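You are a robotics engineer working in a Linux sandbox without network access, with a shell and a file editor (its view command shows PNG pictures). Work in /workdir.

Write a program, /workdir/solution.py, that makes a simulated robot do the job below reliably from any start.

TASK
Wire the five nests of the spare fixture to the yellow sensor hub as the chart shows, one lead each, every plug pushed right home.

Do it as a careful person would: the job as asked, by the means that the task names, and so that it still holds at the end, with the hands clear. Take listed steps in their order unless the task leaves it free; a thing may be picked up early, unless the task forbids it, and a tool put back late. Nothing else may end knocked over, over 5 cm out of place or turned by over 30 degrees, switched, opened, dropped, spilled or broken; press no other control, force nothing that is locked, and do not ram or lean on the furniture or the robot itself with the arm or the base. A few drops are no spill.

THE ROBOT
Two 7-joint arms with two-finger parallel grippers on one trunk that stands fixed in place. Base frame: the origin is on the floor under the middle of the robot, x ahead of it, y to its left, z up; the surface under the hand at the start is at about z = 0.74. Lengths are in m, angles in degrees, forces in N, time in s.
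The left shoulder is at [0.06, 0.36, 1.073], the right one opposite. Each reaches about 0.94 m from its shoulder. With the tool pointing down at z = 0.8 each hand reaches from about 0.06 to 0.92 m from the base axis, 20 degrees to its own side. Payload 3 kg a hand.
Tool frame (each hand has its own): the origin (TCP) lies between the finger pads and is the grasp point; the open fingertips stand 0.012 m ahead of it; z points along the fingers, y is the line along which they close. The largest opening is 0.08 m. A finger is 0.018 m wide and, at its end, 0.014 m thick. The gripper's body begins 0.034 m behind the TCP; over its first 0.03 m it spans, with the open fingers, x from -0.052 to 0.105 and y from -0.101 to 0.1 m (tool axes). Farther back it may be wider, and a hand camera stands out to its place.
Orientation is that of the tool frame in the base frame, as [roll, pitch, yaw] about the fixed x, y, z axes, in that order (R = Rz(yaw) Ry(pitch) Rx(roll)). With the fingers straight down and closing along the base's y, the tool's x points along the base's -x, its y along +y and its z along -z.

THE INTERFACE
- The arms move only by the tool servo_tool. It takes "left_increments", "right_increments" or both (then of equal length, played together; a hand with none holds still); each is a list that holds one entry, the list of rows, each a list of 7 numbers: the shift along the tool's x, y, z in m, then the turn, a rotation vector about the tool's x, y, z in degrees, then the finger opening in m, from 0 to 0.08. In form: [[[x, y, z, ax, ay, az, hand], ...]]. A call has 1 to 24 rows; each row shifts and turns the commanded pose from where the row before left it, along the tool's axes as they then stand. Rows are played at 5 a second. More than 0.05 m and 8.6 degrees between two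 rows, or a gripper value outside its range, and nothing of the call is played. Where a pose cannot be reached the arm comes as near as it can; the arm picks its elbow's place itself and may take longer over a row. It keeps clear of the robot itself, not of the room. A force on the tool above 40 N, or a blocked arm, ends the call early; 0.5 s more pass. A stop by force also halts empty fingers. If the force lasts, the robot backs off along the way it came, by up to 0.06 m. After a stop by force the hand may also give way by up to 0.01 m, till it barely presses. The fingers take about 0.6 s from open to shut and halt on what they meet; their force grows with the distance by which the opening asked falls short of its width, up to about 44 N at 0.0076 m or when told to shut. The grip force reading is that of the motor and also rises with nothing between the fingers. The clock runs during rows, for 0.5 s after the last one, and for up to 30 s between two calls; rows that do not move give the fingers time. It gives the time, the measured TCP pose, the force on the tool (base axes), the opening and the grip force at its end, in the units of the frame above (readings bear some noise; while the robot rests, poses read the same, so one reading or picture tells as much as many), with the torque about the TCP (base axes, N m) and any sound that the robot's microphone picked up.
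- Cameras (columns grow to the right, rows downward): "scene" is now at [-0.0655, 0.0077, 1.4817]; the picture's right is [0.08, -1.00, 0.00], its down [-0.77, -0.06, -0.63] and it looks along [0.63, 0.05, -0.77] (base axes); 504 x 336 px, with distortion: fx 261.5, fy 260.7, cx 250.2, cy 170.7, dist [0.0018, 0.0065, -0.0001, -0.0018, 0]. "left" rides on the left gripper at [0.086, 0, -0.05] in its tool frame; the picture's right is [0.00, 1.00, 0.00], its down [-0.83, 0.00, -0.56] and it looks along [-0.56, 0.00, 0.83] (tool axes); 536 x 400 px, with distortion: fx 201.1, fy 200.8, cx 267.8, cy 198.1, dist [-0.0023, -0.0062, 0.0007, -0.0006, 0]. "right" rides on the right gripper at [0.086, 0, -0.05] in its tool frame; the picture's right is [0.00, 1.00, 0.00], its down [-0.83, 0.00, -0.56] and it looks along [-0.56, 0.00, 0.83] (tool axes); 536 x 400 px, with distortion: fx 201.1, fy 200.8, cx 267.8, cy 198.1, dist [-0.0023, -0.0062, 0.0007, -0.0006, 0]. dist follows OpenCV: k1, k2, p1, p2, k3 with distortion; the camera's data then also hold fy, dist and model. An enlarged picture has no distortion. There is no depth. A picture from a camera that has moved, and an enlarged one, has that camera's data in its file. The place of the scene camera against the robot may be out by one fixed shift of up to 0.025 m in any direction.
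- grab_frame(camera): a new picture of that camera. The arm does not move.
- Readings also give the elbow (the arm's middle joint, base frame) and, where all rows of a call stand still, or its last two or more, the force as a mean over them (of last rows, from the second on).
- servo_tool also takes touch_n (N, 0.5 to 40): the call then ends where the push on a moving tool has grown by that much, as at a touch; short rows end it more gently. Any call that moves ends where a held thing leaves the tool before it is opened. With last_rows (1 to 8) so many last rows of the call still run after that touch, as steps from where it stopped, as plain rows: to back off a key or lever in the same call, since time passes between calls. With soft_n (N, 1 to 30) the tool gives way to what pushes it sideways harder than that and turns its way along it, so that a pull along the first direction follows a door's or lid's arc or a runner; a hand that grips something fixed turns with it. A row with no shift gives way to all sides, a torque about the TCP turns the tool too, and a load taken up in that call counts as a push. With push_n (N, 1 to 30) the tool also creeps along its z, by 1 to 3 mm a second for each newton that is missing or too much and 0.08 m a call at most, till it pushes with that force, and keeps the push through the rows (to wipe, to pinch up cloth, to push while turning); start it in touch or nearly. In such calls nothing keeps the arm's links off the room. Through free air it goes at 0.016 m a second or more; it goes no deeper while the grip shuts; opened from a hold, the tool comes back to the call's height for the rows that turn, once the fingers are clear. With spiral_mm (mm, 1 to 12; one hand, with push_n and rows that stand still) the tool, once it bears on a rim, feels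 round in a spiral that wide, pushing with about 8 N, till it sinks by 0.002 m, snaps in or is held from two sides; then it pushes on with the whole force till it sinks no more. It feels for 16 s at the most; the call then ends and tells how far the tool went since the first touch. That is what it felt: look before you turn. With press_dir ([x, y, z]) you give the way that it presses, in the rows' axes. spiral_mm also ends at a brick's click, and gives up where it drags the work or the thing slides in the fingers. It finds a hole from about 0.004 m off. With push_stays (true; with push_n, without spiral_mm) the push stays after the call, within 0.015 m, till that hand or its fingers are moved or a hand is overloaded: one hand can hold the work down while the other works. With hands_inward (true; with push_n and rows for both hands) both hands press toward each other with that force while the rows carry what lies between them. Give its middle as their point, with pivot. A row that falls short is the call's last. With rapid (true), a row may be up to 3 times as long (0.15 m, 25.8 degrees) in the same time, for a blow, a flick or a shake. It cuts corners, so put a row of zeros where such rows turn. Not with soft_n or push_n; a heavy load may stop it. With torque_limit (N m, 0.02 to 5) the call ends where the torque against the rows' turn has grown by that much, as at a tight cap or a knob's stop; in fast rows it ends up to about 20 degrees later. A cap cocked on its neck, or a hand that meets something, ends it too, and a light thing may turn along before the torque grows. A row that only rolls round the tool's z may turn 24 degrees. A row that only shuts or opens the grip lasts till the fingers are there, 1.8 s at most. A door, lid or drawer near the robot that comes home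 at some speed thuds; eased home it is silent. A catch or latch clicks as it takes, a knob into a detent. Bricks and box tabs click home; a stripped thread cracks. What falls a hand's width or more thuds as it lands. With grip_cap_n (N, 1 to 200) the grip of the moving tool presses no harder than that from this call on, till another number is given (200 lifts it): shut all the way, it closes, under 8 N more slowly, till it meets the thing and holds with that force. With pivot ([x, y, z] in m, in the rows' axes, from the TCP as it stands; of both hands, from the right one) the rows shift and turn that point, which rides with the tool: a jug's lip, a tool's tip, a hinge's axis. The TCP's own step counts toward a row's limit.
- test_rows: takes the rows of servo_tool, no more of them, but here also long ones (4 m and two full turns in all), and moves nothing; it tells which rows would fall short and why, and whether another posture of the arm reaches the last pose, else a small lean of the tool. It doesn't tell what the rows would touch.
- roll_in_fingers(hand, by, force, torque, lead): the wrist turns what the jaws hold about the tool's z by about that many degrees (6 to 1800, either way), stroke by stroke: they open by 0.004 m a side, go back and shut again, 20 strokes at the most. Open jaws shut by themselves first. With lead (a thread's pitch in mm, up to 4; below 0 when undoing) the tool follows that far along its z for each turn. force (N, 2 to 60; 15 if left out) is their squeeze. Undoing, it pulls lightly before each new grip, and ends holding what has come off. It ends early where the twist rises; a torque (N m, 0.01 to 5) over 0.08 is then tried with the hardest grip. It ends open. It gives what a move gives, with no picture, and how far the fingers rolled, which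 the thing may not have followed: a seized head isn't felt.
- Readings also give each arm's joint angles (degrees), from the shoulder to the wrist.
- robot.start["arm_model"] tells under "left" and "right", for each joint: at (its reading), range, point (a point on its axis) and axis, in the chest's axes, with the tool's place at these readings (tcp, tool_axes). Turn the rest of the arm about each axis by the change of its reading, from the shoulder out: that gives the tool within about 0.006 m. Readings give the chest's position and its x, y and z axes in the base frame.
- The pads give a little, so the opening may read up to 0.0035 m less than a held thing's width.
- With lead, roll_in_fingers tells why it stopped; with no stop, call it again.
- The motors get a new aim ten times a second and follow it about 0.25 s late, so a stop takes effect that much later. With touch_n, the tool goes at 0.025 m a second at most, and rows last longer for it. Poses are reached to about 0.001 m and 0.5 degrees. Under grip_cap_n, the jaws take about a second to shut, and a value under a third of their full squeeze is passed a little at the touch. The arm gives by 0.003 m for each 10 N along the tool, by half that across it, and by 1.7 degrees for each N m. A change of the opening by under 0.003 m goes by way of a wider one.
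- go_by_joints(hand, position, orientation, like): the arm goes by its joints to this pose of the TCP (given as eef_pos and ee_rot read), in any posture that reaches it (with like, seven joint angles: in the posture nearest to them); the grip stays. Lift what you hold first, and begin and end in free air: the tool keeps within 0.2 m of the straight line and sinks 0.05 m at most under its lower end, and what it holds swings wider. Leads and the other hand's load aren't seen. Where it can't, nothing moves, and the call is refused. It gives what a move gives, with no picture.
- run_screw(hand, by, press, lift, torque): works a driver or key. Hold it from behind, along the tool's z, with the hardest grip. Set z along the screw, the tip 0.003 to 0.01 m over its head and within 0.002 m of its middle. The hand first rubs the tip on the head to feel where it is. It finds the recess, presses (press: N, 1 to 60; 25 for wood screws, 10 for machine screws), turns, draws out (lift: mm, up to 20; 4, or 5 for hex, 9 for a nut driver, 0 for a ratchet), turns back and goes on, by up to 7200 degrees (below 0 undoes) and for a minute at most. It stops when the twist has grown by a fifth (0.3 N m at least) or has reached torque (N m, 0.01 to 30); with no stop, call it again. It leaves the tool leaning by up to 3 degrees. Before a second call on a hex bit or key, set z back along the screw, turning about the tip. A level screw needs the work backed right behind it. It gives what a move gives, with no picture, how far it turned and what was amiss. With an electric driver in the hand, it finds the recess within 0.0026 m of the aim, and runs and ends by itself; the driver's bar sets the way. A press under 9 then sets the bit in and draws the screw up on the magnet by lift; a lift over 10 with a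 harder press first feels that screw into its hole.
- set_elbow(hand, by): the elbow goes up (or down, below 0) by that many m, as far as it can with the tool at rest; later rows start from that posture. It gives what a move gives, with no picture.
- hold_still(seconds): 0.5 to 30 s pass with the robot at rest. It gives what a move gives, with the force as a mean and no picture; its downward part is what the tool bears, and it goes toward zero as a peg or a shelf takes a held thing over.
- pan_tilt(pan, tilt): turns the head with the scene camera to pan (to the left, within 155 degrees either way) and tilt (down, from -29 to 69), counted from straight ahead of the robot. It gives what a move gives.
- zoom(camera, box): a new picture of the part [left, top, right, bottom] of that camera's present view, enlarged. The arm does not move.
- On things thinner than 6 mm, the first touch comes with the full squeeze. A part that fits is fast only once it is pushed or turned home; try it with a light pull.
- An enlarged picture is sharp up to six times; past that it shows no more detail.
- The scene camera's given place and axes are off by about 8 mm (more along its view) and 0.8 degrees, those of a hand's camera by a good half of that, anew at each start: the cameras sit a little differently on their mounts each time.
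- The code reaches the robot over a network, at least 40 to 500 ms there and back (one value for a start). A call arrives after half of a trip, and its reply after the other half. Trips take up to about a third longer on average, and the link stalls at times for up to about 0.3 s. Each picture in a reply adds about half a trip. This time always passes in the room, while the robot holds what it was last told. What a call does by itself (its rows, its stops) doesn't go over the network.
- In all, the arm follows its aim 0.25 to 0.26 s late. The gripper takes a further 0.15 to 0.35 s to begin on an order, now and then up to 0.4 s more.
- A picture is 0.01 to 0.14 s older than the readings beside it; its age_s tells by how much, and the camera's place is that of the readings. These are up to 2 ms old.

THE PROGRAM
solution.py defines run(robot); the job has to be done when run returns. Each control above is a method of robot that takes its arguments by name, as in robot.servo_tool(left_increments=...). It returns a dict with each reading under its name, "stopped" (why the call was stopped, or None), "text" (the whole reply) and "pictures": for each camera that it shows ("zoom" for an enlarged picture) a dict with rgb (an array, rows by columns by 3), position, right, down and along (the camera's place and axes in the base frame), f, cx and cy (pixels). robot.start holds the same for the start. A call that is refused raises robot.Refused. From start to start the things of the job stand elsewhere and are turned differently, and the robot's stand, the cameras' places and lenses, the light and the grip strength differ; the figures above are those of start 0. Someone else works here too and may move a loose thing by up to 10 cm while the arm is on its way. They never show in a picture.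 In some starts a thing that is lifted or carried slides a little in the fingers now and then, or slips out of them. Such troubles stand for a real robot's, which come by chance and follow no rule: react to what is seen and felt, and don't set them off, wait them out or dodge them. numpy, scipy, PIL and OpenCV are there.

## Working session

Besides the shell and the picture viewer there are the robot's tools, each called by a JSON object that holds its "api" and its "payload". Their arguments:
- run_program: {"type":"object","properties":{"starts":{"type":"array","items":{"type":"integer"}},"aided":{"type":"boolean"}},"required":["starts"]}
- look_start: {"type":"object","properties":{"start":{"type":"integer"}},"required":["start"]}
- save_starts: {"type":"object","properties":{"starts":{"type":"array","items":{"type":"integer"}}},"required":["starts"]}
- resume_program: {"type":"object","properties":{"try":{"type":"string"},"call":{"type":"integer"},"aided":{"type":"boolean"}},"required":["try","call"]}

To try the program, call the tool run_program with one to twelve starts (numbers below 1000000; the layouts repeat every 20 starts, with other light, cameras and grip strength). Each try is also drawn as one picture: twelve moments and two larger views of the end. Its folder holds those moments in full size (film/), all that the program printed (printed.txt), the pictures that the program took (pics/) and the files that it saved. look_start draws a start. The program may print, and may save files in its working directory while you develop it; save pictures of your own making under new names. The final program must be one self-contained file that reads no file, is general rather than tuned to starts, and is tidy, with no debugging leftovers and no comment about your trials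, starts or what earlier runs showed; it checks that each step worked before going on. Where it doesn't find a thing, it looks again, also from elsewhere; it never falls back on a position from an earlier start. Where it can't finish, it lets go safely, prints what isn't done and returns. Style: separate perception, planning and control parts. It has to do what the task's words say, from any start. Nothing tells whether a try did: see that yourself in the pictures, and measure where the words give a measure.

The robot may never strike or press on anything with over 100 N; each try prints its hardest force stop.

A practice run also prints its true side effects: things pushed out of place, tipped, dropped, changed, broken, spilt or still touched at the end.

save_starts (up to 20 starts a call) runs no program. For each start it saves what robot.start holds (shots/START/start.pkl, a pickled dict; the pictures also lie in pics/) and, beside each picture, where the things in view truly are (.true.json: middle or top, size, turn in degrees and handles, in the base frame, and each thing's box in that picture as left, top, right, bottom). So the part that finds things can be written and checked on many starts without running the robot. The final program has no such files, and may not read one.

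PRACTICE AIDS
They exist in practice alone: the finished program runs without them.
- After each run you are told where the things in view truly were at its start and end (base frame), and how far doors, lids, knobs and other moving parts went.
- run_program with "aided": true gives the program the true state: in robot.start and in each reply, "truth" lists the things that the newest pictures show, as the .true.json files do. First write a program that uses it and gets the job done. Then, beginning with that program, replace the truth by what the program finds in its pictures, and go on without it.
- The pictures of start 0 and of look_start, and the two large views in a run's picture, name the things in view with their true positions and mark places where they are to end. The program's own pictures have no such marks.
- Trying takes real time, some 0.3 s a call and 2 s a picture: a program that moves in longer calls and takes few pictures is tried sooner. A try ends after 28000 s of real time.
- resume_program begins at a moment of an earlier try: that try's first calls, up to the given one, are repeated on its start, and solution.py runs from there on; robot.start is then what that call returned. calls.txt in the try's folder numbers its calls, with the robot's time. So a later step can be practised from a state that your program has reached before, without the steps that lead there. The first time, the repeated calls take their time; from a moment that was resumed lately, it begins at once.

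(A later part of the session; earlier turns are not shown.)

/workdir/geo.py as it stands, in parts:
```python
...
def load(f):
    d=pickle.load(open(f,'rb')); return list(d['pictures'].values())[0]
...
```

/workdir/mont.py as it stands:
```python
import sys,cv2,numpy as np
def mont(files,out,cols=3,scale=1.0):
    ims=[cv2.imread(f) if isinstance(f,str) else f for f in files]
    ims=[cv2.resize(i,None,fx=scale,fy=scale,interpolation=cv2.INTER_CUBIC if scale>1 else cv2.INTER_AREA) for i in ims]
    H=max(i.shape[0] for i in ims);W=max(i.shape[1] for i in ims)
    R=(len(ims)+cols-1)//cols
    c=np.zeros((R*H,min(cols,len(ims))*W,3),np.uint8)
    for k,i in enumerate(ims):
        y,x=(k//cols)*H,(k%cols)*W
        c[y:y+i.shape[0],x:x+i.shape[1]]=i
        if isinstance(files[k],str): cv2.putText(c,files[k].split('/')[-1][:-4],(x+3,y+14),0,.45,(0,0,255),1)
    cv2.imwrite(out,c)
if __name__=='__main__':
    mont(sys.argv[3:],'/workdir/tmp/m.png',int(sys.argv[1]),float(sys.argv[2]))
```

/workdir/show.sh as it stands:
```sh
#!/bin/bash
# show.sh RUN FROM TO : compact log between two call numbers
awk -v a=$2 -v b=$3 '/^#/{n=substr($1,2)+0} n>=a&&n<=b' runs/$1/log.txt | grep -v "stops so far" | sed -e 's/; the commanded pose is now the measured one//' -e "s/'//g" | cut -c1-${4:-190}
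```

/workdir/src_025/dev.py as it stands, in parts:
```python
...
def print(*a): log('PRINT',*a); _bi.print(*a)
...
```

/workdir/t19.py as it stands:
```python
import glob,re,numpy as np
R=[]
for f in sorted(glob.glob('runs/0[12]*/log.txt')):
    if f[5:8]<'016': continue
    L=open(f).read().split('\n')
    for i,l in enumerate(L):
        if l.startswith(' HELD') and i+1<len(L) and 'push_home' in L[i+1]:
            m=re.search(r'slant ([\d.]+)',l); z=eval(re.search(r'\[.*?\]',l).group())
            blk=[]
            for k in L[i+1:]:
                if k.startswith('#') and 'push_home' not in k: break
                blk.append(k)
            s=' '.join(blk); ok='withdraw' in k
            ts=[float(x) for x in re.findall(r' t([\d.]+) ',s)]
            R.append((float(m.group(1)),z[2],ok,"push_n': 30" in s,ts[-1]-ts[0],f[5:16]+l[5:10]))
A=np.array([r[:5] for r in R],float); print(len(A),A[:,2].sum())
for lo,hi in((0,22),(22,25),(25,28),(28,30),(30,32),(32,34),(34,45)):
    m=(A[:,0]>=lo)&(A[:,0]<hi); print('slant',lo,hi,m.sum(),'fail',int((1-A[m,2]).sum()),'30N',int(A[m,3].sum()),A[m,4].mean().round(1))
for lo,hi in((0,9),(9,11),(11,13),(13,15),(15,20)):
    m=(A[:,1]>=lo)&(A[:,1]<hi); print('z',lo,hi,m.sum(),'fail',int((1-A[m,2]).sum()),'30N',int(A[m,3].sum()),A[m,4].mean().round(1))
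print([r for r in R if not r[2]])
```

```bash
cd /workdir && for r in runs/026_*; do echo == $r; grep -E "PRINT|HANG|HELD|TURN|thud" $r/log.txt | cut -c1-140 | awk '/TURN/{t=$0; next} /HANG/{l=$0; next} {if(t){split(l,a," ax"); print t, "ax" a[2], "|", $0} else if($0~/PRINT|thud/) print; t=""}' | sed -e 's/PRINT nest . to hub .: //' | cut -c1-200; done
```

```text
== runs/026_start114
 TURN left far side 1 70 -0.03 0.04 ax[0.03, 0.02]  |  HELD 0080 left [6.5, 0.6, 12.0] slant 26.8 tilt 11 true [7.6, -0.7, 12.4] tilt 11
 TURN right near side -1 -70 -0.07 -0.01 ax | from close by, no plug is seen to hang still
 TURN right near side -1 35 -0.07 -0.06 ax[0.0, -0.05]  |  HELD 0145 right [6.4, 1.1, 11.1] slant 30.8 tilt 11 true [7.0, -0.5, 11.3] tilt 11
 TURN right far side 1 70 -0.02 0.02 ax[-0.04, -0.03]  |  HELD 0250 right [4.8, 1.5, 11.9] slant 25.3 tilt 10 true [5.3, 0.3, 11.8] tilt 10
 TURN left near side -1 35 -0.05 -0.04 ax[0.03, 0.04]  |  HELD 0282 left [4.4, 1.0, 14.1] slant 24.5 tilt 11 true [4.4, -0.0, 14.6] tilt 10
   TEXT heard: thud
a move ended early: stopped in row 11 (left hand): the held thing left the tool; the commanded pose is now the measur
 TURN left near side -1 -70 0.1 0.01 ax | from close by, no plug is seen to hang still
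 TURN left near side -1 0.0 0.03 0.03 ax[-0.03, -0.0]  |  HELD 0338 left [2.2, 1.1, 13.7] slant 25.7 tilt 10 true [2.4, 0.3, 14.4] tilt 11
PRINT Giving up, as plugs keep coming out. Not done: nest 4 to hub B, nest 1 to hub D, nest 5 to hub C.
== runs/026_start115
 TURN left far side 1 70 0.0 0.04 ax[0.02, 0.02]  |  HELD 0086 left [5.3, 0.5, 11.7] slant 27.3 tilt 11 true [4.8, -0.5, 12.7] tilt 10
 TURN right near side -1 -70 -0.07 -0.01 ax | from close by, no plug is seen to hang still
 TURN right near side -1 35 -0.07 -0.06 ax[0.0, -0.07]  |  HELD 0152 right [6.1, 0.3, 11.8] slant 27.3 tilt 10 true [5.7, -0.1, 12.0] tilt 10
the plug does not go home
 TURN right near side -1 70 0.43 0.41 ax[-0.2, 0.51]  |  HELD 0303 right None true [-12.0, -4.0, 22.3] tilt 34
the caught plug does not lie well in the fingers
 TURN right near side -1 -35 0.5 0.25 ax[0.1, 0.54]  |  HELD 0349 right [7.0, 0.2, 16.0] slant 27.4 tilt 31 true [6.3, -0.2, 16.5] tilt 31
 TURN left far side -1 35 -0.08 -0.06 ax[0.03, 0.03]  |  HELD 0457 left [6.5, 0.9, 11.3] slant 28.3 tilt 11 true [5.9, 0.2, 12.6] tilt 11
 TURN right near side 1 -35 -0.05 -0.02 ax[-0.05, -0.01]  |  HELD 0501 right [6.0, 0.6, 11.4] slant 27.4 tilt 11 true [6.4, 0.1, 11.6] tilt 11
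PRINT Giving up, as plugs keep coming out. Not done: nest 4 to hub B, nest 1 to hub D, nest 5 to hub C.
== runs/026_start116
 TURN right far side -1 70 -0.14 -0.08 ax[0.01, -0.03]  |  HELD 0084 right [6.3, 0.1, 14.8] slant 27.9 tilt 10 true [5.3, 0.3, 15.7] tilt 10
 TURN left near side 1 -70 -0.07 -0.07 ax[0.0, 0.06]  |  HELD 0114 left [6.7, -0.1, 11.1] slant 28.2 tilt 11 true [6.1, -0.3, 11.1] tilt 11
 TURN left far side -1 35 -0.06 -0.03 ax[0.03, 0.03]  |  HELD 0218 left [3.0, 0.5, 15.6] slant 27.7 tilt 10 true [3.2, 0.2, 16.3] tilt 10
 TURN right near side 1 70 -0.06 -0.03 ax[-0.03, -0.04]  |  HELD 0248 right [6.3, 0.5, 13.7] slant 26.0 tilt 11 true [5.4, 0.8, 14.4] tilt 11
PRINT Giving up, as plugs keep coming out. Not done: nest 4 to hub B, nest 1 to hub D, nest 5 to hub C.
== runs/026_start117
 TURN right far side -1 70 -0.01 0.0 ax[-0.02, -0.04]  |  HELD 0087 right [4.0, 0.1, 13.5] slant 23.9 tilt 10 true [3.8, -0.5, 13.4] tilt 10
 TURN left near side -1 -70 0.01 0.06 ax[-0.06, 0.03]  |  HELD 0117 left None true [-17.7, -10.9, 20.4] tilt 5
the caught plug does not lie well in the fingers
 TURN left near side -1 -35 -0.12 -0.04 ax[-0.06, 0.02]  |  HELD 0146 left None true [-45.4, -8.9, 23.4] tilt 3
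the caught plug does not lie well in the fingers
 TURN left near side -1 35 0.01 -0.03 ax[-0.04, 0.01]  |  HELD 0175 left [6.4, 0.5, 10.3] slant 25.3 tilt 11 true [5.9, -0.1, 11.0] tilt 11
 TURN right far side -1 0.0 -0.02 -0.02 ax[0.01, -0.01]  |  HELD 0269 right [3.6, 0.3, 16.3] slant 26.8 tilt 11 true [2.5, -0.3, 16.6] tilt 10
 TURN left near side -1 -70 0.04 0.08 ax[-0.06, 0.02]  |  HELD 0302 left None true [-37.4, -18.9, 22.8] tilt 3
the caught plug does not lie well in the fingers
 TURN left near side -1 0.0 0.03 0.03 ax[-0.06, -0.01]  |  HELD 0324 left [1.0, 0.7, 13.5] slant 25.4 tilt 11 true [0.4, -0.2, 14.3] tilt 11
   TEXT heard: thud
a move ended early: stopped in row 15 (left hand): the held thing left the tool; the commanded pose is now the measur
 TURN left near side -1 70 0.04 -0.06 ax[-0.07, 0.01]  |  HELD 0361 left [10.2, 1.0, 9.1] slant 36.1 tilt 14 true [5.3, 0.7, 11.4] tilt 10
the caught plug does not lie well in the fingers
 TURN left near side -1 -70 0.03 0.09 ax[-0.08, -0.0]  |  HELD 0409 left None true [-35.0, -20.6, 28.6] tilt 4
the caught plug does not lie well in the fingers
 TURN left near side -1 -35 0.03 0.07 ax[-0.08, 0.03]  |  HELD 0446 left None true [-51.3, 2.6, 31.5] tilt 4
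the caught plug does not lie well in the fingers
 TURN left near side -1 0.0 0.04 0.04 ax[-0.07, -0.01]  |  HELD 0469 left None true [-48.7, -18.2, 41.5] tilt 4
the caught plug does not lie well in the fingers
from close by, the plug is gone or has no room round it
 TURN left far side -1 70 -0.0 0.03 ax[0.05, 0.0]  |  HELD 0545 left [5.5, 0.3, 14.8] slant 29.3 tilt 12 true [5.1, -0.2, 15.9] tilt 12
 TURN right near side -1 70 -0.06 -0.09 ax[-0.03, -0.08]  |  HELD 0575 right [5.9, 0.2, 11.5] slant 27.7 tilt 10 true [5.3, -0.2, 11.9] tilt 10
PRINT Giving up, as plugs keep coming out. Not done: nest 4 to hub B, nest 1 to hub D, nest 5 to hub C.
== runs/026_start118
 TURN right far side -1 70 -0.05 -0.04 ax[-0.0, -0.01]  |  HELD 0080 right None true [-13.1, -0.5, 27.0] tilt 0
the caught plug does not lie well in the fingers
from close by, no plug is seen to hang still
 TURN right far side -1 0.0 0.01 0.01 ax[-0.0, 0.01]  |  HELD 0122 right [2.4, -0.4, 14.3] slant 26.1 tilt 10 true [2.2, -0.7, 14.3] tilt 10
from close by, no plug is seen to hang still
 TURN left near side 1 -70 -0.3 -0.09 ax[-0.18, 0.21]  |  HELD 0172 left None true [-28.3, 19.3, 31.0] tilt 15
the caught plug does not lie well in the fingers
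 TURN left near side 1 -70 -0.29 -0.09 ax[-0.16, 0.24]  |  HELD 0201 left None true [-9.2, 35.3, 17.3] tilt 16
the caught plug does not lie well in the fingers
 TURN left near side 1 70 -0.29 -0.11 ax[-0.1, 0.21]  |  HELD 0231 left [6.1, 0.2, 4.6] slant 31.2 tilt 14 true [7.9, 0.1, 4.0] tilt 17
a move ended early: stopped in row 15 (left hand): the held thing left the tool; the commanded pose is now the measur
 TURN left near side 1 70 -0.28 -0.1 ax[-0.11, 0.21]  |  HELD 0266 left [8.5, 0.4, 9.3] slant 32.2 tilt 15 true [9.0, 0.2, 9.3] tilt 17
 TURN right far side 1 -35 -0.05 -0.05 ax[-0.03, -0.04]  |  HELD 0372 right [4.3, 0.0, 10.9] slant 27.8 tilt 11 true [4.6, 0.6, 10.4] tilt 11
no plug hangs at the station
from close by, no plug is seen to hang still
 TURN left near side -1 -35 0.12 0.31 ax[-0.32, -0.11]  |  HELD 0447 left [-8.9, -0.0, 19.6] slant 40.3 tilt 10 true [-19.9, 3.1, 25.2] tilt 22
the caught plug does not lie well in the fingers
 TURN left near side -1 0.0 0.23 0.23 ax[-0.33, -0.09]  |  HELD 0476 left None true [-36.6, -18.0, 32.3] tilt 20
the caught plug does not lie well in the fingers
 TURN left far side -1 35 -0.04 -0.02 ax[-0.02, 0.09]  |  HELD 0541 left [1.4, 0.3, 10.7] slant 21.9 tilt 11 true [1.1, -0.0, 11.0] tilt 11
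 TURN right near side 1 -70 -0.04 0.01 ax[-0.05, -0.01]  |  HELD 0585 right None true [-57.1, -20.3, 42.9] tilt 3
the caught plug does not lie well in the fingers
 TURN right near side 1 -70 -0.03 0.02 ax[-0.05, -0.02]  |  HELD 0618 right None true [-52.1, -22.0, 39.1] tilt 2
the caught plug does not lie well in the fingers
 TURN right near side 1 35 -0.03 -0.04 ax[-0.04, -0.02]  |  HELD 0651 right [4.7, -0.2, 10.3] slant 26.2 tilt 13 true [4.5, 0.0, 10.6] tilt 13
PRINT Giving up, as plugs keep coming out. Not done: nest 4 to hub B, nest 1 to hub D, nest 5 to hub C.
== runs/026_start119
 TURN left far side -1 70 -0.01 0.02 ax[0.03, 0.01]  |  HELD 0082 left [4.3, 1.1, 15.4] slant 26.4 tilt 10 true [4.1, -0.2, 15.6] tilt 10
 TURN right near side -1 -70 -0.01 0.05 ax[-0.05, -0.03]  |  HELD 0112 right [-11.9, -1.6, 21.2] slant 29.4 tilt 3 true [-14.8, -2.9, 22.3] tilt 3
the caught plug does not lie well in the fingers
 TURN right near side -1 35 0.0 -0.04 ax[-0.05, -0.02]  |  HELD 0141 right [3.2, 0.4, 12.6] slant 22.5 tilt 11 true [2.3, -0.2, 13.9] tilt 10
 TURN right far side -1 70 -0.03 0.0 ax[0.03, -0.02]  |  HELD 0246 right [4.1, 0.7, 12.8] slant 29.3 tilt 11 true [3.9, -0.5, 12.7] tilt 11
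 TURN left near side 1 35 -0.04 -0.03 ax[-0.07, 0.07]  |  HELD 0276 left [6.1, 0.4, 13.6] slant 23.6 tilt 10 true [4.6, 0.1, 14.8] tilt 11
PRINT Giving up, as plugs keep coming out. Not done: nest 4 to hub B, nest 1 to hub D, nest 5 to hub C.
```

```bash
cd /workdir && grep -h -B4 "PRINT.*held thing" runs/026_*/log.txt | cut -c1-200; ./show.sh 026_start115 152 232 170 | grep -v "^ HANG"
```

```text
#285 t607.0 carry/glide  L14 [535,395,1179] F[0,0,0] g14.2 J[35,-21,-39,121,2,73,-43] R14 [534,135,1181] F[0,0,-1] g14.3 J[-8,14,57,101,0,44,-159]
#286 t610.4 carry/glide  L11 [464,213,1070] F[0,0,0] g0.2 J[28,-25,-7,147,-8,49,26] R11 [569,5,1072] F[-1,0,0] g14.2 J[-2,24,44,91,-11,78,-137]
   TEXT heard: thud
   TEXT stopped in row 11 (left hand): the held thing left the tool; the commanded pose is now the measured one
PRINT nest 2 to hub A: a move ended early: stopped in row 11 (left hand): the held thing left the tool; the commanded pose is now the measured one
--
#328 t743.7 carry/glide  L15 [571,285,1126] F[0,-1,0] g14.3 J[56,-17,-46,125,-7,59,-6] R15 [621,50,1126] F[1,0,-1] g13.5 J[29,11,8,104,-7,38,-16]
#329 t747.8 carry/glide  L15 [562,213,1071] F[0,-1,0] g0.0 J[54,-10,-36,131,-12,48,25] R15 [662,2,1071] F[-1,0,-1] g14.1 J[34,23,-2,89,-4,59,34]
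   TEXT heard: thud
   TEXT stopped in row 15 (left hand): the held thing left the tool; the commanded pose is now the measured one
PRINT nest 2 to hub A: a move ended early: stopped in row 15 (left hand): the held thing left the tool; the commanded pose is now the measured one
--
#229 t381.3 catch/grip  L3 [539,260,1023] F[1,0,0] g14.5 J[-39,-23,55,149,11,22,-2]
 HELD 0231 left [6.1, 0.2, 4.6] slant 31.2 tilt 14 true [7.9, 0.1, 4.0] tilt 17
#232 t386.4 catch/glide  L18 [541,259,1024] F[1,0,-1] g0.1 J[-7,-13,17,145,37,31,-92]
   TEXT stopped in row 15 (left hand): the held thing left the tool; the commanded pose is now the measured one
PRINT nest 3 to hub E: a move ended early: stopped in row 15 (left hand): the held thing left the tool; the commanded pose is now the measured one
#153 t275.0 catch/glide  R9 [427,-295,1050] F[0,0,0] g14.0 J[4,-24,-6,148,27,67,-93]
#155 t278.6 carry/glide  L14 [501,-282,1360] F[0,0,1] g13.9 J[12,25,56,76,-40,34,-145] R14 [447,-344,1096] F[1,0,-1] g14.0 J[10,-26,-16,141,16,70,-75]
   TEXT left hand out of reach, approached as far as the arm can: row 6 (row 6: the arm would meet the other arm; short by 0.016 m and 3.0 degrees)
#157 t281.0 carry/glide  L10 [498,-272,1344] F[-1,0,0] g13.9 J[8,24,59,80,-38,35,-144] R10 [452,-357,1109] F[0,-1,0] g14.0 J[13,-27,-19,140,12,71,-70]
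   TEXT left hand out of reach, approached as far as the arm can: row 3 (row 3: the arm would meet the other arm; short by 0.012 m and 2.0 degrees)
#159 t284.6 carry/glide  L9 [482,-170,1180] F[0,0,-1] g13.9 J[-16,19,73,103,-13,44,-146] R9 [484,-432,1180] F[0,1,-1] g14.0 J[6,-24,-18,127,6,76,-52]
#160 t287.5 carry/glide  L11 [518,-140,1070] F[0,1,0] g13.9 J[9,38,51,77,-21,83,-120] R11 [413,-350,1069] F[0,0,-1] g14.0 J[-2,-41,4,159,3,52,-1]
#161 t289.4 carry/glide  L6 [519,-139,966] F[0,0,0] g13.9 J[12,53,48,68,-15,88,-124] R6 [413,-350,949] F[1,0,-1] g14.0 J[-1,-27,4,170,4,25,-1]
#162 t290.4 plug_in/glide  L2 [518,-139,945] F[0,0,0] g13.9 J[12,54,48,70,-16,86,-124]
#165 t293.6 plug_in/glide  L5 [518,-140,874] F[0,0,0] g13.9 J[13,59,45,71,-18,80,-125]
 HELD 0167 left [5.3, 0.9, 11.6] slant 27.6 tilt 0 true [4.6, -0.4, 12.3] tilt 1
#168 t298.1 plug_in/push_home/glide  L8 [518,-139,830] F[1,0,0] g13.9 J[13,62,44,72,-19,77,-126]
#170 t300.8 plug_in/push_home/glide {touch_n: 4} L4 [518,-139,820] F[1,0,-1] g13.9 J[14,63,43,72,-19,76,-126]
#172 t303.0 plug_in/push_home/glide {touch_n: 4} L2 [518,-139,818] F[0,-1,0] g13.9 J[14,64,43,71,-19,76,-127]
#173 t306.7 plug_in/push_home/press {push_n: 22, spiral_mm: 4} L8 [520,-140,803] F[-2,0,1] g13.9 J[15,66,42,69,-19,77,-127]
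   TEXT the left tool went since the first touch: [0.0005, -0.0003, -0.0081]
   TEXT heard: snap
   TEXT stopped in row 8 (left hand): it sank and bears again, or is held from two sides
#175 t310.1 plug_in/push_home/meets_pull/glide {touch_n: 3.5} L11 [520,-140,803] F[-1,1,0] g13.9 J[15,66,42,69,-19,77,-127]
   TEXT stopped in row 8 (left hand): touch
#177 t313.6 plug_in/push_home/press {push_n: 18} L8 [520,-140,803] F[-4,5,16] g13.9 J[15,66,42,68,-19,77,-127]
#179 t316.8 plug_in/withdraw/grip  L3 [520,-140,803] F[0,0,0] g27.8 J[15,66,42,68,-19,77,-127]
#180 t319.6 plug_in/withdraw/glide {touch_n: 6} L8 [549,-141,822] F[1,1,0] g27.8 J[18,68,41,58,-19,84,-129]
#181 t322.4 plug_in/withdraw/glide {touch_n: 4} L9 [569,-141,857] F[0,0,0] g27.8 J[16,50,36,84,-33,55,-117]
#182 t328.1 plug_in/withdraw/rise/glide {touch_n: 4} L19 [569,-140,950] F[0,0,0] g27.8 J[14,43,40,83,-29,63,-119]
#183 t333.6 plug_in/withdraw/rise/glide {touch_n: 4} L19 [568,-140,1043] F[0,0,-1] g27.8 J[14,38,42,77,-25,74,-122]
#184 t337.1 plug_in/withdraw/park/glide  L14 [508,181,1067] F[0,0,0] g80.3 J[-15,-13,35,131,8,59,-120]
#185 t340.6 plug_in/withdraw/park/glide  L14 [447,500,1091] F[0,0,-1] g80.3 J[-37,-25,16,141,8,63,-116]
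#186 t342.3 plug_in/withdraw/park go_by_joints{hand: left} L0 [450,500,1100] F[1,-1,0] g80.3 J[-6,-25,-11,139,-5,65,-105]
#189 t346.9 plug_in/glide  R8 [433,-237,946] F[-1,1,0] g13.9 J[-7,-21,31,171,1,1,22]
#192 t350.1 plug_in/glide  R5 [432,-237,876] F[0,0,0] g13.9 J[-64,-12,89,171,0,-15,27]
 HELD 0194 right [6.0, 0.5, 11.9] slant 27.1 tilt 1 true [5.1, -0.2, 12.1] tilt 1
#195 t354.6 plug_in/push_home/glide  R8 [433,-236,832] F[0,0,0] g13.9 J[-101,-20,123,168,-12,-25,39]
#197 t357.4 plug_in/push_home/glide {touch_n: 4} R5 [432,-238,820] F[-2,-1,0] g13.9 J[-105,-24,127,167,-13,-28,42]
#199 t359.7 plug_in/push_home/glide {touch_n: 4} R2 [432,-238,820] F[1,0,0] g13.9 J[-105,-24,127,167,-13,-28,42]
#200 t363.3 plug_in/push_home/press {push_n: 22, spiral_mm: 4} R8 [432,-238,808] F[0,0,2] g13.9 J[-108,-28,130,166,-15,-32,45]
   TEXT the right tool went since the first touch: [-0.0004, 0.0004, -0.0108]
   TEXT stopped in row 8 (right hand): it sank and bears again, or is held from two sides
#202 t365.5 plug_in/push_home/glide {touch_n: 8} R2 [432,-238,808] F[-2,2,3] g13.9 J[-108,-27,130,166,-15,-30,44]
#203 t367.8 plug_in/push_home/press {push_n: 30} R8 [432,-238,806] F[-4,-3,28] g13.9 J[-108,-28,130,166,-15,-31,45]
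#205 t371.9 plug_in/glide  R10 [434,-236,937] F[-1,0,-1] g13.9 J[-12,-20,39,171,10,0,16]
#208 t375.1 plug_in/glide  R5 [432,-237,876] F[0,0,0] g13.9 J[-64,-11,90,171,6,-15,22]
 HELD 0210 right [5.7, 0.5, 11.9] slant 27.2 tilt 0 true [5.3, -0.5, 12.4] tilt 1
#211 t379.4 plug_in/push_home/glide  R8 [433,-238,830] F[0,0,0] g13.9 J[-103,-20,125,168,-9,-25,37]
#213 t382.0 plug_in/push_home/glide {touch_n: 4} R4 [433,-237,822] F[0,1,0] g13.9 J[-106,-23,128,167,-11,-27,39]
#215 t384.8 plug_in/push_home/glide {touch_n: 4} R2 [432,-238,819] F[1,0,1] g13.9 J[-106,-24,129,167,-10,-28,40]
   TEXT stopped in row 2 (right hand): touch
#217 t398.8 plug_in/push_home/press {push_n: 22, spiral_mm: 6} R8 [432,-239,807] F[0,-1,10] g13.9 J[-111,-27,133,166,-13,-33,43]
   TEXT right hand out of reach, approached as far as the arm can: row 8 (row 8: joint 6 at its end (1 is at the shoulder); short by 0.0 m and 0.0 degrees)
   TEXT the right tool went since the first touch: [-0.0003, -0.001, -0.0123]
#219 t401.2 plug_in/push_home/glide {touch_n: 8} R2 [432,-238,807] F[0,-4,14] g13.9 J[-117,-24,141,167,-2,-31,32]
#220 t403.5 plug_in/push_home/press {push_n: 30} R8 [432,-238,806] F[-2,-6,33] g13.9 J[-117,-24,142,167,-2,-31,33]
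#222 t407.6 plug_in/glide  R10 [433,-235,937] F[0,0,0] g13.9 J[-33,-30,72,164,70,11,-26]
#225 t411.0 plug_in/glide  R5 [432,-238,875] F[0,-1,1] g13.9 J[-78,-6,112,169,35,-16,-1]
 HELD 0227 right [5.4, 0.6, 12.0] slant 27.3 tilt 0 true [5.1, -0.1, 12.2] tilt 0
#228 t415.5 plug_in/push_home/glide  R8 [431,-238,831] F[-1,0,0] g13.9 J[-110,-17,135,169,1,-26,27]
#230 t418.4 plug_in/push_home/glide {touch_n: 4} R5 [433,-238,820] F[0,0,0] g13.9 J[-113,-20,138,167,-1,-27,30]
#232 t420.6 plug_in/push_home/glide {touch_n: 4} R2 [432,-237,819] F[2,0,3] g13.9 J[-113,-21,138,168,-1,-28,30]
```

```bash
cd /workdir && grep -E "HANG|PRINT" runs/026_start118/log.txt | sed -n '8,75p' | cut -c1-120
```

```text
PRINT nest 3 to hub E: the caught plug does not lie well in the fingers
 HANG 0090 [556.6, 298.3, 1065.9] err[1.7, 9.3, -2.1] ax[0.07, -0.01] exp[551.4, 244.8, 1064.4] 
 HANG 0093 [573.4, 300.9, 1069.3] err[0.5, 1.8, -0.7] ax[0.06, -0.06] 
 HANG 0095 [576.5, 297.8, 1070.5] err[-0.4, -1.0, 0.6] ax[0.12, 0.13] 
 HANG 0097 None [([0.575, 0.299, 1.069], 9), ([0.564, 0.216, 1.0], 0)]
 HANG 0099 None [([0.575, 0.298, 1.069], 8), ([0.564, 0.216, 1.0], 0)]
 HANG 0101 None [([0.574, 0.298, 1.069], 8), ([0.564, 0.216, 1.0], 0)]
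 HANG 0103 None [([0.574, 0.298, 1.069], 8), ([0.564, 0.216, 1.0], 0)]
PRINT nest 3 to hub E: from close by, no plug is seen to hang still
 HANG 0110 [562.5, 207.7, 1001.5] err[2.5, 2.7, 0.5] ax[0.01, 0.02] exp[551.4, 244.8, 974.4] 
 HANG 0113 [560.8, 204.6, 1001.2] err[0.8, -0.4, 0.2] ax[-0.0, 0.0] 
 HANG 0115 [560.8, 204.2, 1001.3] err[0.8, -0.7, 0.3] ax[-0.0, 0.01] 
 HANG 0117 [560.7, 204.3, 1001.3] err[0.7, -0.7, 0.3] ax[-0.0, 0.01] 
 HANG 0132 [504.1, 288.7, 1022.5] err[8.0, -2.2, 1.5] ax[-0.07, 0.03] exp[520.2, 212.9, 1057.3] 
 HANG 0135 [485.8, 291.7, 1024.0] err[-1.5, 3.9, 1.1] ax[-0.29, 0.27] 
 HANG 0137 None [([0.527, 0.251, 1.017], 16)]
 HANG 0139 None [([0.529, 0.249, 1.017], 15)]
 HANG 0141 None [([0.568, 0.225, 1.02], 9)]
 HANG 0143 None [([0.562, 0.223, 1.02], 10)]
PRINT nest 3 to hub E: from close by, no plug is seen to hang still
 HANG 0150 None [([0.532, 0.234, 1.019], 14)]
 HANG 0153 [538.9, 251.0, 1016.2] err[2.7, -12.0, -1.8] ax[-0.13, 0.02] exp[520.2, 212.9, 1055.5] 
 HANG 0156 [537.4, 261.6, 1018.5] err[0.2, -1.2, 0.6] ax[-0.18, 0.19] 
 HANG 0158 [537.4, 261.7, 1018.6] err[0.3, -1.1, 0.6] ax[-0.18, 0.19] 
 HANG 0160 [537.4, 261.7, 1018.6] err[0.3, -1.1, 0.6] ax[-0.18, 0.19] 
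 HANG 0163 [535.8, 261.2, 1018.1] err[-1.3, -1.6, 0.2] ax[-0.17, 0.22] 
 HANG 0165 [536.5, 261.7, 1018.2] err[-0.7, -1.1, 0.3] ax[-0.18, 0.21] 
 HANG 0167 [536.3, 261.5, 1018.2] err[-0.9, -1.2, 0.2] ax[-0.18, 0.21] 
PRINT nest 3 to hub E: the caught plug does not lie well in the fingers
 HANG 0180 [539.8, 247.2, 1015.3] err[2.7, -11.8, -1.7] ax[-0.14, 0.03] exp[520.2, 212.9, 1055.5] 
 HANG 0183 [538.6, 257.8, 1017.8] err[1.4, -1.0, 0.8] ax[-0.17, 0.19] 
 HANG 0185 [538.6, 257.8, 1017.8] err[1.5, -1.0, 0.8] ax[-0.17, 0.18] 
 HANG 0187 [538.6, 257.9, 1017.8] err[1.4, -0.9, 0.9] ax[-0.17, 0.18] 
 HANG 0190 [526.0, 259.1, 1017.2] err[-2.1, -3.6, -0.7] ax[-0.15, 0.25] 
 HANG 0192 [532.9, 263.2, 1017.5] err[-0.3, -2.5, 0.6] ax[-0.15, 0.25] 
 HANG 0194 [533.7, 259.2, 1017.7] err[-0.4, -2.5, 0.7] ax[-0.16, 0.24] 
 HANG 0196 [534.8, 263.7, 1017.6] err[-0.4, -1.1, 0.6] ax[-0.16, 0.24] 
PRINT nest 3 to hub E: the caught plug does not lie well in the fingers
 HANG 0209 None [([0.536, 0.261, 1.016], 16)]
 HANG 0212 [549.0, 241.3, 1005.0] err[13.0, -19.8, -12.0] ax[-0.01, -0.09] exp[520.2, 212.9, 1055.5] 
 HANG 0215 [537.5, 259.7, 1017.5] err[1.3, -1.1, 0.6] ax[-0.17, 0.19] 
 HANG 0217 [537.5, 259.6, 1017.5] err[1.3, -1.2, 0.6] ax[-0.17, 0.19] 
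 HANG 0219 [537.5, 259.6, 1017.5] err[1.3, -1.2, 0.6] ax[-0.17, 0.19] 
 HANG 0222 [540.1, 260.5, 1017.4] err[3.9, -0.3, 0.4] ax[-0.12, 0.22] 
 HANG 0224 [539.8, 260.5, 1017.5] err[3.7, -0.2, 0.5] ax[-0.1, 0.21] 
 HANG 0226 [539.8, 260.5, 1017.5] err[3.7, -0.2, 0.5] ax[-0.1, 0.21] 
PRINT nest 3 to hub E: a move ended early: stopped in row 15 (left hand): the held thing left the tool; the commanded po
 HANG 0237 [491.7, 284.4, 1026.1] err[-5.6, 12.3, 6.2] ax[-0.27, -0.03] exp[520.2, 212.9, 1055.5] 
 HANG 0240 [502.8, 263.4, 1019.7] err[0.6, -3.4, 0.8] ax[-0.24, 0.21] 
 HANG 0242 [512.5, 264.4, 1018.8] err[-3.8, -4.4, 0.8] ax[-0.21, 0.19] 
 HANG 0244 [511.2, 248.0, 1017.7] err[2.0, -8.7, -1.2] ax[-0.26, 0.28] 
 HANG 0246 [514.4, 254.9, 1018.9] err[-0.8, -3.0, 0.9] ax[-0.21, 0.18] 
 HANG 0248 [515.3, 249.5, 1018.6] err[0.3, -0.7, -0.4] ax[-0.05, -0.21] 
 HANG 0250 [536.3, 256.6, 1017.8] err[1.1, -1.2, 0.9] ax[-0.16, 0.17] 
 HANG 0252 [536.2, 257.6, 1017.9] err[1.0, -1.2, 0.9] ax[-0.17, 0.19] 
 HANG 0254 [536.3, 257.3, 1017.7] err[1.2, -1.5, 0.7] ax[-0.16, 0.18] 
 HANG 0257 [538.8, 258.4, 1017.5] err[3.7, -0.4, 0.5] ax[-0.11, 0.21] 
 HANG 0259 [538.7, 258.4, 1017.6] err[3.6, -0.4, 0.6] ax[-0.1, 0.21] 
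 HANG 0261 [538.6, 258.4, 1017.6] err[3.4, -0.4, 0.6] ax[-0.11, 0.21] 
 HANG 0353 [559.6, 229.4, 980.1] err[1.6, 2.3, -0.8] ax[-0.04, -0.12] exp[551.4, 244.8, 974.4] 
 HANG 0356 [558.3, 226.4, 981.1] err[0.3, -0.6, 0.1] ax[-0.03, -0.04] 
 HANG 0358 [558.3, 226.3, 981.2] err[0.3, -0.7, 0.2] ax[-0.02, -0.04] 
 HANG 0360 [558.3, 226.3, 981.2] err[0.3, -0.7, 0.2] ax[-0.02, -0.04] 
 HANG 0363 [558.5, 226.3, 980.9] err[0.4, -0.8, -0.1] ax[-0.03, -0.05] 
 HANG 0365 [558.4, 226.0, 980.9] err[0.3, -1.0, -0.1] ax[-0.03, -0.04] 
 HANG 0367 [558.4, 226.0, 980.9] err[0.3, -1.0, -0.1] ax[-0.03, -0.04] 
 HANG 0383 None [([0.517, 0.382, 1.043], 15)]
 HANG 0386 None []
```

```bash
cd /workdir && grep -E "R[0-9]+ \[43[0-9],-23[0-9],8[0-9][0-9]\]" runs/02[0-6]_*/log.txt | grep "spiral_mm" | cut -c1-170; ./show.sh 024_start95 60 140 170 | grep -E "catch|carry|hand_over|plug_in/glide" ; ./show.sh 026_start115 60 153 170 | grep -E "catch|carry|hand_over|plug_in/glide" | grep -v HANG
```

```text
runs/023_start76/log.txt:#142 t295.8 plug_in/push_home/press {'push_n': 22, 'spiral_mm': 4} R8 [432,-238,804] F[0,-1,0] g14.0 J[-105,-31,126,165,-22,-32,52]
runs/024_start95/log.txt:#159 t345.8 plug_in/push_home/press {'push_n': 22, 'spiral_mm': 4} R8 [432,-238,802] F[0,-1,0] g14.1 J[-67,41,69,156,-125,40,110]
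runs/025_start96/log.txt:#145 t314.9 plug_in/push_home/press {'push_n': 22, 'spiral_mm': 4} R8 [434,-238,803] F[0,1,0] g13.8 J[-108,-30,130,166,-15,-33,47]
runs/026_start115/log.txt:#200 t363.3 plug_in/push_home/press {'push_n': 22, 'spiral_mm': 4} R8 [432,-238,808] F[0,0,2] g13.9 J[-108,-28,130,166,-15,-32,45]
runs/026_start115/log.txt:#217 t398.8 plug_in/push_home/press {'push_n': 22, 'spiral_mm': 6} R8 [432,-239,807] F[0,-1,10] g13.9 J[-111,-27,133,166,-13,-33,43]
runs/026_start115/log.txt:#233 t433.3 plug_in/push_home/press {'push_n': 22, 'spiral_mm': 8} R8 [432,-238,808] F[0,0,2] g13.9 J[-114,-24,139,167,-4,-29,35]
runs/026_start115/log.txt:#391 t704.5 plug_in/push_home/press {'push_n': 22, 'spiral_mm': 4} R8 [431,-238,808] F[-1,0,1] g13.8 J[-110,-27,134,167,-9,-32,40]
runs/026_start116/log.txt:#160 t341.1 plug_in/push_home/press {'push_n': 22, 'spiral_mm': 4} R8 [430,-237,808] F[0,0,9] g14.0 J[-105,-30,129,167,-12,-33,45]
#67 t160.7 catch/sight_plug/glide  L14 [455,169,1063] F[0,0,-1] g80.0 J[15,-24,8,148,18,44,-73]
#68 t164.3 catch/sight_plug/glide  L14 [462,-163,1025] F[0,-1,0] g80.0 J[30,12,22,122,-4,14,-25]
#71 t168.6 catch/glide  L4 [468,-214,1003] F[0,0,0] g80.0 J[37,21,17,113,-11,15,-17]
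#78 t177.8 catch/glide  L9 [478,-280,989] F[0,1,0] g80.0 J[44,31,13,98,-15,19,-12]
#79 t180.8 catch/glide  L8 [500,-276,989] F[0,0,0] g32.5 J[42,33,14,95,-14,20,-15]
#80 t182.7 catch/grip  L3 [500,-275,989] F[0,0,0] g13.9 J[42,33,14,95,-14,20,-15]
#84 t191.2 hand_over/glide  L21 [484,-172,1210] F[-1,0,0] g13.9 J[-3,2,55,115,16,16,-117] R21 [484,-432,1210] F[1,0,-1] g13.7 J[-130,63,124,138,-10,57,-150]
#85 t196.6 hand_over/glide  L22 [509,-331,1441] F[0,1,-1] g13.9 J[34,34,41,51,-49,34,-151] R22 [435,-280,1077] F[0,0,-1] g13.7 J[-126,58,113,160,30,42,-104]
#86 t198.5 hand_over/grip  R3 [435,-280,1077] F[-1,0,0] g26.5 J[-126,58,113,160,30,42,-104]
#88 t203.3 hand_over/grip  R3 [435,-280,1077] F[0,-1,0] g79.7 J[-126,58,113,160,30,42,-104]
#90 t207.7 catch/sight_plug/glide  R11 [432,-402,1107] F[0,-1,0] g79.7 J[-141,38,129,138,1,77,-82]
#93 t212.1 catch/glide  R4 [439,-357,1067] F[0,0,0] g79.7 J[-138,34,130,143,4,68,-82]
#112 t238.8 catch/glide  R8 [451,-302,1052] F[-1,0,-1] g79.7 J[-133,31,132,145,8,61,-79]
#113 t242.0 catch/glide  R8 [430,-299,1052] F[0,0,1] g31.7 J[-136,34,135,149,6,61,-77]
#114 t243.9 catch/grip  R3 [430,-299,1052] F[0,0,1] g14.1 J[-136,34,135,149,6,61,-77]
#118 t251.0 carry/glide  L14 [483,-170,1180] F[-1,-1,0] g13.9 J[-9,14,64,102,-4,44,-151] R14 [482,-431,1180] F[0,-1,0] g14.1 J[-136,38,133,127,-12,77,-34]
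#119 t254.2 carry/glide  L11 [518,-141,1070] F[0,0,0] g13.9 J[12,36,46,77,-17,82,-122] R11 [413,-350,1069] F[0,0,0] g14.1 J[-134,53,139,156,-38,63,32]
#120 t256.4 carry/glide  L6 [519,-139,965] F[-1,0,0] g13.9 J[14,52,44,68,-11,89,-126] R6 [413,-351,950] F[1,0,0] g14.1 J[-134,40,125,166,-53,38,37]
#121 t257.7 plug_in/glide  L2 [518,-140,946] F[0,0,0] g13.9 J[14,53,44,69,-12,86,-126]
#124 t261.4 plug_in/glide  L5 [518,-142,877] F[0,0,0] g13.9 J[15,58,42,70,-14,81,-127]
#64 t142.5 catch/sight_plug/glide  L14 [454,168,1061] F[0,0,0] g79.9 J[15,-24,8,149,17,43,-74]
#65 t145.9 catch/sight_plug/glide  L14 [458,-165,1023] F[0,0,1] g79.9 J[30,12,22,122,-6,14,-23]
#68 t149.6 catch/steady_plug/glide  L4 [468,-220,1003] F[0,0,0] g79.9 J[37,22,17,112,-13,15,-16]
#75 t158.9 catch/steady_plug/glide  L18 [425,-285,1006] F[0,-1,0] g79.9 J[72,35,-8,81,-30,60,70]
#82 t166.6 catch/glide  L10 [495,-299,990] F[0,0,0] g79.9 J[68,45,-8,67,-28,61,65]
#83 t169.5 catch/glide  L8 [498,-277,989] F[0,0,0] g32.6 J[67,41,-9,74,-29,57,66]
#84 t171.2 catch/grip  L3 [498,-277,989] F[0,0,0] g14.0 J[67,41,-9,74,-29,57,66]
#87 t177.2 catch/glide  L18 [499,-277,990] F[0,1,0] g14.0 J[37,34,19,96,-20,20,-11]
#89 t183.3 hand_over/glide  L21 [483,-171,1210] F[0,0,-1] g14.0 J[-23,3,76,116,11,15,-113] R21 [483,-431,1208] F[0,0,0] g13.2 J[-129,64,123,138,-11,57,-149]
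#90 t188.3 hand_over/glide  L22 [507,-332,1440] F[-1,0,-1] g14.0 J[31,36,47,51,-55,35,-149] R22 [433,-278,1077] F[0,0,0] g13.2 J[-125,60,112,161,27,41,-102]
#91 t190.0 hand_over/grip  R3 [433,-278,1077] F[0,0,0] g26.5 J[-125,60,112,161,27,41,-102]
#93 t194.2 hand_over/grip  R3 [433,-278,1077] F[1,0,-1] g79.5 J[-125,60,112,161,27,41,-102]
#95 t198.3 catch/sight_plug/glide  R11 [432,-401,1107] F[0,0,0] g79.5 J[-140,39,129,138,1,76,-81]
#98 t202.0 catch/steady_plug/glide  R4 [434,-362,1062] F[0,0,0] g79.5 J[-137,36,128,145,3,67,-81]
#107 t213.2 catch/steady_plug/glide  R18 [498,-312,1066] F[-1,0,0] g79.5 J[-102,-5,104,115,9,95,-152]
#117 t225.3 catch/park/glide  R17 [450,-499,1099] F[0,-1,0] g79.5 J[-140,41,129,137,-31,73,-82]
#118 t230.4 catch/park go_by_joints{hand: right} R0 [450,-500,1100] F[1,0,0] g79.5 J[-7,-25,-11,139,-5,65,-105]
#120 t234.0 catch/sight_plug/glide  R9 [432,-402,1198] F[1,0,0] g79.5 J[-1,-25,-15,126,20,93,-96]
#123 t237.9 catch/sight_plug/glide  R6 [365,-430,1087] F[0,0,0] g79.5 J[-5,-33,-19,147,15,82,-105]
#126 t242.4 catch/steady_plug/glide  R8 [445,-343,1062] F[0,1,0] g79.5 J[2,-21,-12,143,25,71,-99]
#141 t258.3 catch/steady_plug/glide  R9 [393,-360,1065] F[0,0,0] g79.5 J[-7,-42,-6,161,31,59,-73]
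#148 t265.9 catch/glide  R9 [442,-310,1050] F[1,0,0] g79.5 J[-1,-31,0,156,35,51,-68]
#149 t269.0 catch/glide  R8 [427,-295,1049] F[1,0,0] g31.7 J[0,-35,1,159,36,50,-66]
#150 t270.7 catch/grip  R3 [427,-295,1049] F[1,0,0] g14.0 J[0,-35,1,159,36,50,-66]
#153 t275.0 catch/glide  R9 [427,-295,1050] F[0,0,0] g14.0 J[4,-24,-6,148,27,67,-93]
```

```bash
cd /workdir && ./show.sh 026_start115 232 262 170 | grep -v "^ HANG"; echo; ./show.sh 026_start115 378 400 170; echo; ./show.sh 026_start116 150 168 170; python3 - <<'EOF'
import pickle,glob
f=glob.glob('/workdir/shots/*/start.pkl')[0]; d=pickle.load(open(f,'rb'))
for j in d['arm_model']['right']['joints'] if 'joints' in d['arm_model']['right'] else d['arm_model']['right'].items(): print(j)
EOF
```

```text
#232 t420.6 plug_in/push_home/glide {touch_n: 4} R2 [432,-237,819] F[2,0,3] g13.9 J[-113,-21,138,168,-1,-28,30]
#233 t433.3 plug_in/push_home/press {push_n: 22, spiral_mm: 8} R8 [432,-238,808] F[0,0,2] g13.9 J[-114,-24,139,167,-4,-29,35]
   TEXT the right tool went since the first touch: [-0.0001, -0.0006, -0.0114]
   TEXT stopped in row 8 (right hand): it sank and bears again, or is held from two sides
#235 t435.6 plug_in/push_home/glide {touch_n: 8} R2 [432,-238,808] F[1,0,4] g13.9 J[-115,-24,139,167,-4,-30,34]
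#236 t437.8 plug_in/push_home/press {push_n: 30} R8 [432,-238,806] F[-2,-3,28] g13.9 J[-115,-25,139,167,-5,-31,35]
#238 t441.6 plug_in/rise/glide  R7 [434,-236,950] F[0,0,1] g13.9 J[-31,-35,70,164,69,16,-24]
PRINT nest 3 to hub E: the plug does not go home
#240 t444.4 unplug/glide  R5 [412,-350,951] F[-1,0,0] g13.9 J[-40,-39,52,166,51,37,-33]
#241 t447.9 unplug/glide  L14 [502,180,1069] F[0,0,1] g36.2 J[15,-4,4,121,5,75,-116]
#242 t451.3 unplug/glide  L14 [554,-140,1038] F[0,-1,0] g36.2 J[31,53,18,41,4,105,-134]
#243 t454.0 unplug/glide  L10 [554,-139,898] F[0,0,-1] g36.2 J[30,55,18,59,3,87,-137]
#245 t459.1 unplug/glide {touch_n: 8} L13 [554,-140,839] F[0,0,0] g36.2 J[30,60,18,59,2,81,-138]
#246 t462.1 unplug/glide {touch_n: 8} L9 [519,-132,814] F[0,0,0] g36.2 J[30,54,17,74,4,73,-139]
#247 t463.4 unplug/glide {touch_n: 8} L3 [519,-140,804] F[-1,0,-1] g36.2 J[30,57,17,71,4,73,-138]
#248 t465.1 unplug/grip  L3 [519,-140,804] F[1,0,-1] g14.0 J[30,57,17,71,4,73,-138]
#249 t468.0 unplug/glide  L11 [519,-140,834] F[0,0,-1] g14.0 J[30,54,17,72,4,75,-138]
   TEXT heard: pop
#250 t474.3 unplug/rise/glide {touch_n: 5} L13 [519,-140,960] F[0,0,0] g14.0 J[28,45,20,69,5,86,-135]
 HELD 0251 left [6.6, 0.7, 11.7] slant 24.6 tilt 3 true [5.4, -0.1, 12.3] tilt 0
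#253 t480.8 hand_over/glide  L20 [501,-155,1084] F[-1,0,0] g14.0 J[26,16,22,101,11,50,-127] R20 [448,-390,1079] F[0,-1,-1] g13.9 J[-29,-36,14,154,42,56,-116]
#254 t485.5 hand_over/glide  L20 [482,-171,1210] F[-1,0,0] g14.0 J[27,1,24,115,18,16,-118] R20 [482,-432,1209] F[0,0,0] g13.9 J[-15,-28,-10,135,44,74,-193]
#255 t490.6 hand_over/glide  L22 [508,-331,1440] F[0,-1,0] g14.0 J[43,30,22,53,-34,29,-155] R22 [433,-279,1078] F[-1,1,0] g13.9 J[-12,-23,-3,155,71,81,-132]
#256 t492.0 hand_over/grip  R3 [433,-279,1078] F[0,0,-1] g26.0 J[-12,-23,-3,155,71,81,-132]
#258 t496.1 hand_over/grip  R3 [433,-279,1078] F[0,1,-1] g80.1 J[-12,-23,-3,155,71,81,-132]
#260 t500.1 catch/sight_plug/glide  R11 [431,-402,1107] F[0,0,0] g80.1 J[-20,-22,0,137,26,84,-107]

#378 t684.3 plug_in/withdraw/park/glide  L14 [448,502,1087] F[0,1,0] g79.9 J[-4,-25,-14,141,-6,63,-104]
#380 t687.7 plug_in/glide  R8 [431,-237,950] F[0,0,0] g13.8 J[-10,-23,41,171,26,3,5]
#383 t690.9 plug_in/glide  R5 [431,-236,880] F[0,0,0] g13.8 J[-58,-10,88,170,17,-14,13]
 HELD 0385 right [7.1, 0.5, 16.0] slant 28.0 tilt 1 true [6.3, 0.3, 16.2] tilt 1
#386 t695.5 plug_in/push_home/glide  R8 [432,-237,835] F[0,0,0] g13.8 J[-103,-18,127,169,-5,-26,33]
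#388 t698.3 plug_in/push_home/glide {touch_n: 4} R5 [431,-237,825] F[0,-1,0] g13.8 J[-106,-21,129,168,-6,-28,36]
#390 t700.5 plug_in/push_home/glide {touch_n: 4} R2 [432,-238,824] F[0,0,0] g13.8 J[-106,-22,130,168,-6,-28,36]
#391 t704.5 plug_in/push_home/press {push_n: 22, spiral_mm: 4} R8 [431,-238,808] F[-1,0,1] g13.8 J[-110,-27,134,167,-9,-32,40]
   TEXT the right tool went since the first touch: [-0.0004, -0.0004, -0.0079]
   TEXT heard: snap
   TEXT stopped in row 8 (right hand): it sank and bears again, or is held from two sides
#393 t707.7 plug_in/push_home/meets_pull/glide {touch_n: 3.5} R11 [431,-238,808] F[-1,-1,-1] g13.8 J[-110,-27,134,167,-9,-32,40]
   TEXT stopped in row 7 (right hand): touch
#395 t711.1 plug_in/push_home/press {push_n: 18} R8 [431,-238,808] F[-3,-2,16] g13.8 J[-110,-27,134,167,-9,-32,40]
#397 t714.8 plug_in/withdraw/grip  R3 [431,-238,808] F[1,1,0] g27.4 J[-115,-25,139,167,-3,-32,35]
#398 t717.5 plug_in/withdraw/glide {touch_n: 6} R8 [403,-237,828] F[0,0,0] g27.4 J[-104,-18,133,173,3,-30,30]
#399 t720.4 plug_in/withdraw/glide {touch_n: 4} R9 [383,-238,864] F[0,0,1] g27.4 J[-46,-22,77,162,47,31,-11]
#400 t726.0 plug_in/withdraw/rise/glide {touch_n: 4} R19 [383,-238,954] F[0,1,0] g27.4 J[-31,-41,57,160,43,54,-10]

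#152 t320.5 plug_in/glide  R5 [431,-237,879] F[0,0,0] g14.0 J[-61,-12,85,171,0,-15,27]
 HELD 0154 right [6.1, 0.2, 14.8] slant 29.1 tilt 2 true [4.5, -0.2, 15.7] tilt 4
#155 t325.5 plug_in/push_home/glide  R8 [431,-238,833] F[0,0,0] g14.0 J[-99,-23,122,169,-11,-29,40]
#157 t328.3 plug_in/push_home/glide {touch_n: 4} R4 [430,-237,824] F[0,-1,1] g14.0 J[-102,-25,125,168,-11,-30,42]
#159 t330.7 plug_in/push_home/glide {touch_n: 4} R2 [430,-238,821] F[0,0,0] g14.0 J[-103,-25,126,168,-12,-30,42]
#160 t341.1 plug_in/push_home/press {push_n: 22, spiral_mm: 4} R8 [430,-237,808] F[0,0,9] g14.0 J[-105,-30,129,167,-12,-33,45]
   TEXT right hand out of reach, approached as far as the arm can: row 8 (row 8: joint 6 at its end (1 is at the shoulder); short by 0.0 m and 0.0 degrees)
   TEXT the right tool went since the first touch: [-0.0003, 0.0002, -0.0045]
   TEXT heard: snap
#162 t344.8 plug_in/push_home/meets_pull/glide {touch_n: 3.5} R11 [430,-237,807] F[1,0,-1] g14.0 J[-114,-25,140,167,-1,-32,33]
   TEXT stopped in row 9 (right hand): touch
#164 t347.0 plug_in/push_home/press {push_n: 18} R8 [430,-237,807] F[0,0,7] g14.0 J[-114,-25,140,167,-1,-32,33]
   TEXT right hand out of reach, approached as far as the arm can: row 1 (row 1: joint 6 at its end (1 is at the shoulder); short by 0.0 m and 0.0 degrees)
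#166 t350.4 plug_in/withdraw/grip  R3 [430,-237,807] F[0,0,-1] g27.9 J[-113,-25,140,167,-1,-32,33]
#167 t353.2 plug_in/withdraw/glide {touch_n: 6} R8 [400,-238,829] F[-1,0,0] g27.9 J[-102,-18,133,173,6,-30,28]
#168 t356.2 plug_in/withdraw/glide {touch_n: 4} R9 [379,-237,865] F[-1,0,0] g27.9 J[-44,-23,76,163,48,31,-12]
('at', [20.74, 1.43, 4.39, 123.75, -0.14, 54.83, 25.18])
('range', [[-164.0, 164.0], [-99.0, 99.0], [-164.0, 164.0], [6.0, 174.0], [-164.0, 164.0], [-33.0, 179.0], [-209.0, 119.0]])
('point', [[0.06, -0.36, 0.0], [0.06, -0.36, 0.0], [0.0674, -0.3572, 0.3159], [0.1421, -0.3222, 0.3138], [0.4691, -0.1685, 0.16], [0.4691, -0.1685, 0.16], [0.5487, -0.131, 0.053]])
('axis', [[0.0, 0.0, 1.0], [-0.3541, 0.9352, 0.0], [0.0234, 0.0089, 0.9997], [-0.4246, 0.9054, 0.0019], [0.7395, 0.348, -0.5761], [-0.4259, 0.9048, 0.0], [-0.0001, -0.0001, -1.0]])
('slides', [False, False, False, False, False, False, False])
('tcp', [0.5487, -0.131, -0.047])
('tool_axes', [[-1.0, -0.0004, 0.0001], [-0.0004, 1.0, -0.0001], [-0.0001, -0.0001, -1.0]])
```

```bash
cd /workdir && python3 mont.py 3 1 $(ls runs/026_start115/p/{0191,0194,0210,0227,0385}*png) ; ls runs/026_start115/film; python3 t19.py | tail -25 | cut -c1-200
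```

```text
00_0s.png
01_29s.png
02_66s.png
03_122s.png
04_183s.png
05_258s.png
06_356s.png
07_494s.png
08_651s.png
09_812s.png
10_952s.png
11_1114s.png
628 563.0
slant 0 22 11 fail 3 30N 1 17.5
slant 22 25 84 fail 7 30N 0 17.3
slant 25 28 315 fail 34 30N 8 16.8
slant 28 30 168 fail 13 30N 2 16.6
slant 30 32 36 fail 4 30N 1 17.9
slant 32 34 9 fail 2 30N 1 17.2
slant 34 45 5 fail 2 30N 2 20.2
z 0 9 8 fail 0 30N 1 18.1
z 9 11 91 fail 1 30N 3 16.6
z 11 13 294 fail 22 30N 6 16.6
z 13 15 154 fail 27 30N 4 17.8
z 15 20 81 fail 15 30N 1 16.7
[(24.6, 11.5, False, False, 22.100000000000023, '020_start31 0108'), (25.4, 11.7, False, False, 16.299999999999955, '020_start31 0121'), (25.6, 11.8, False, False, 16.19999999999999, '020_start31 0132
```

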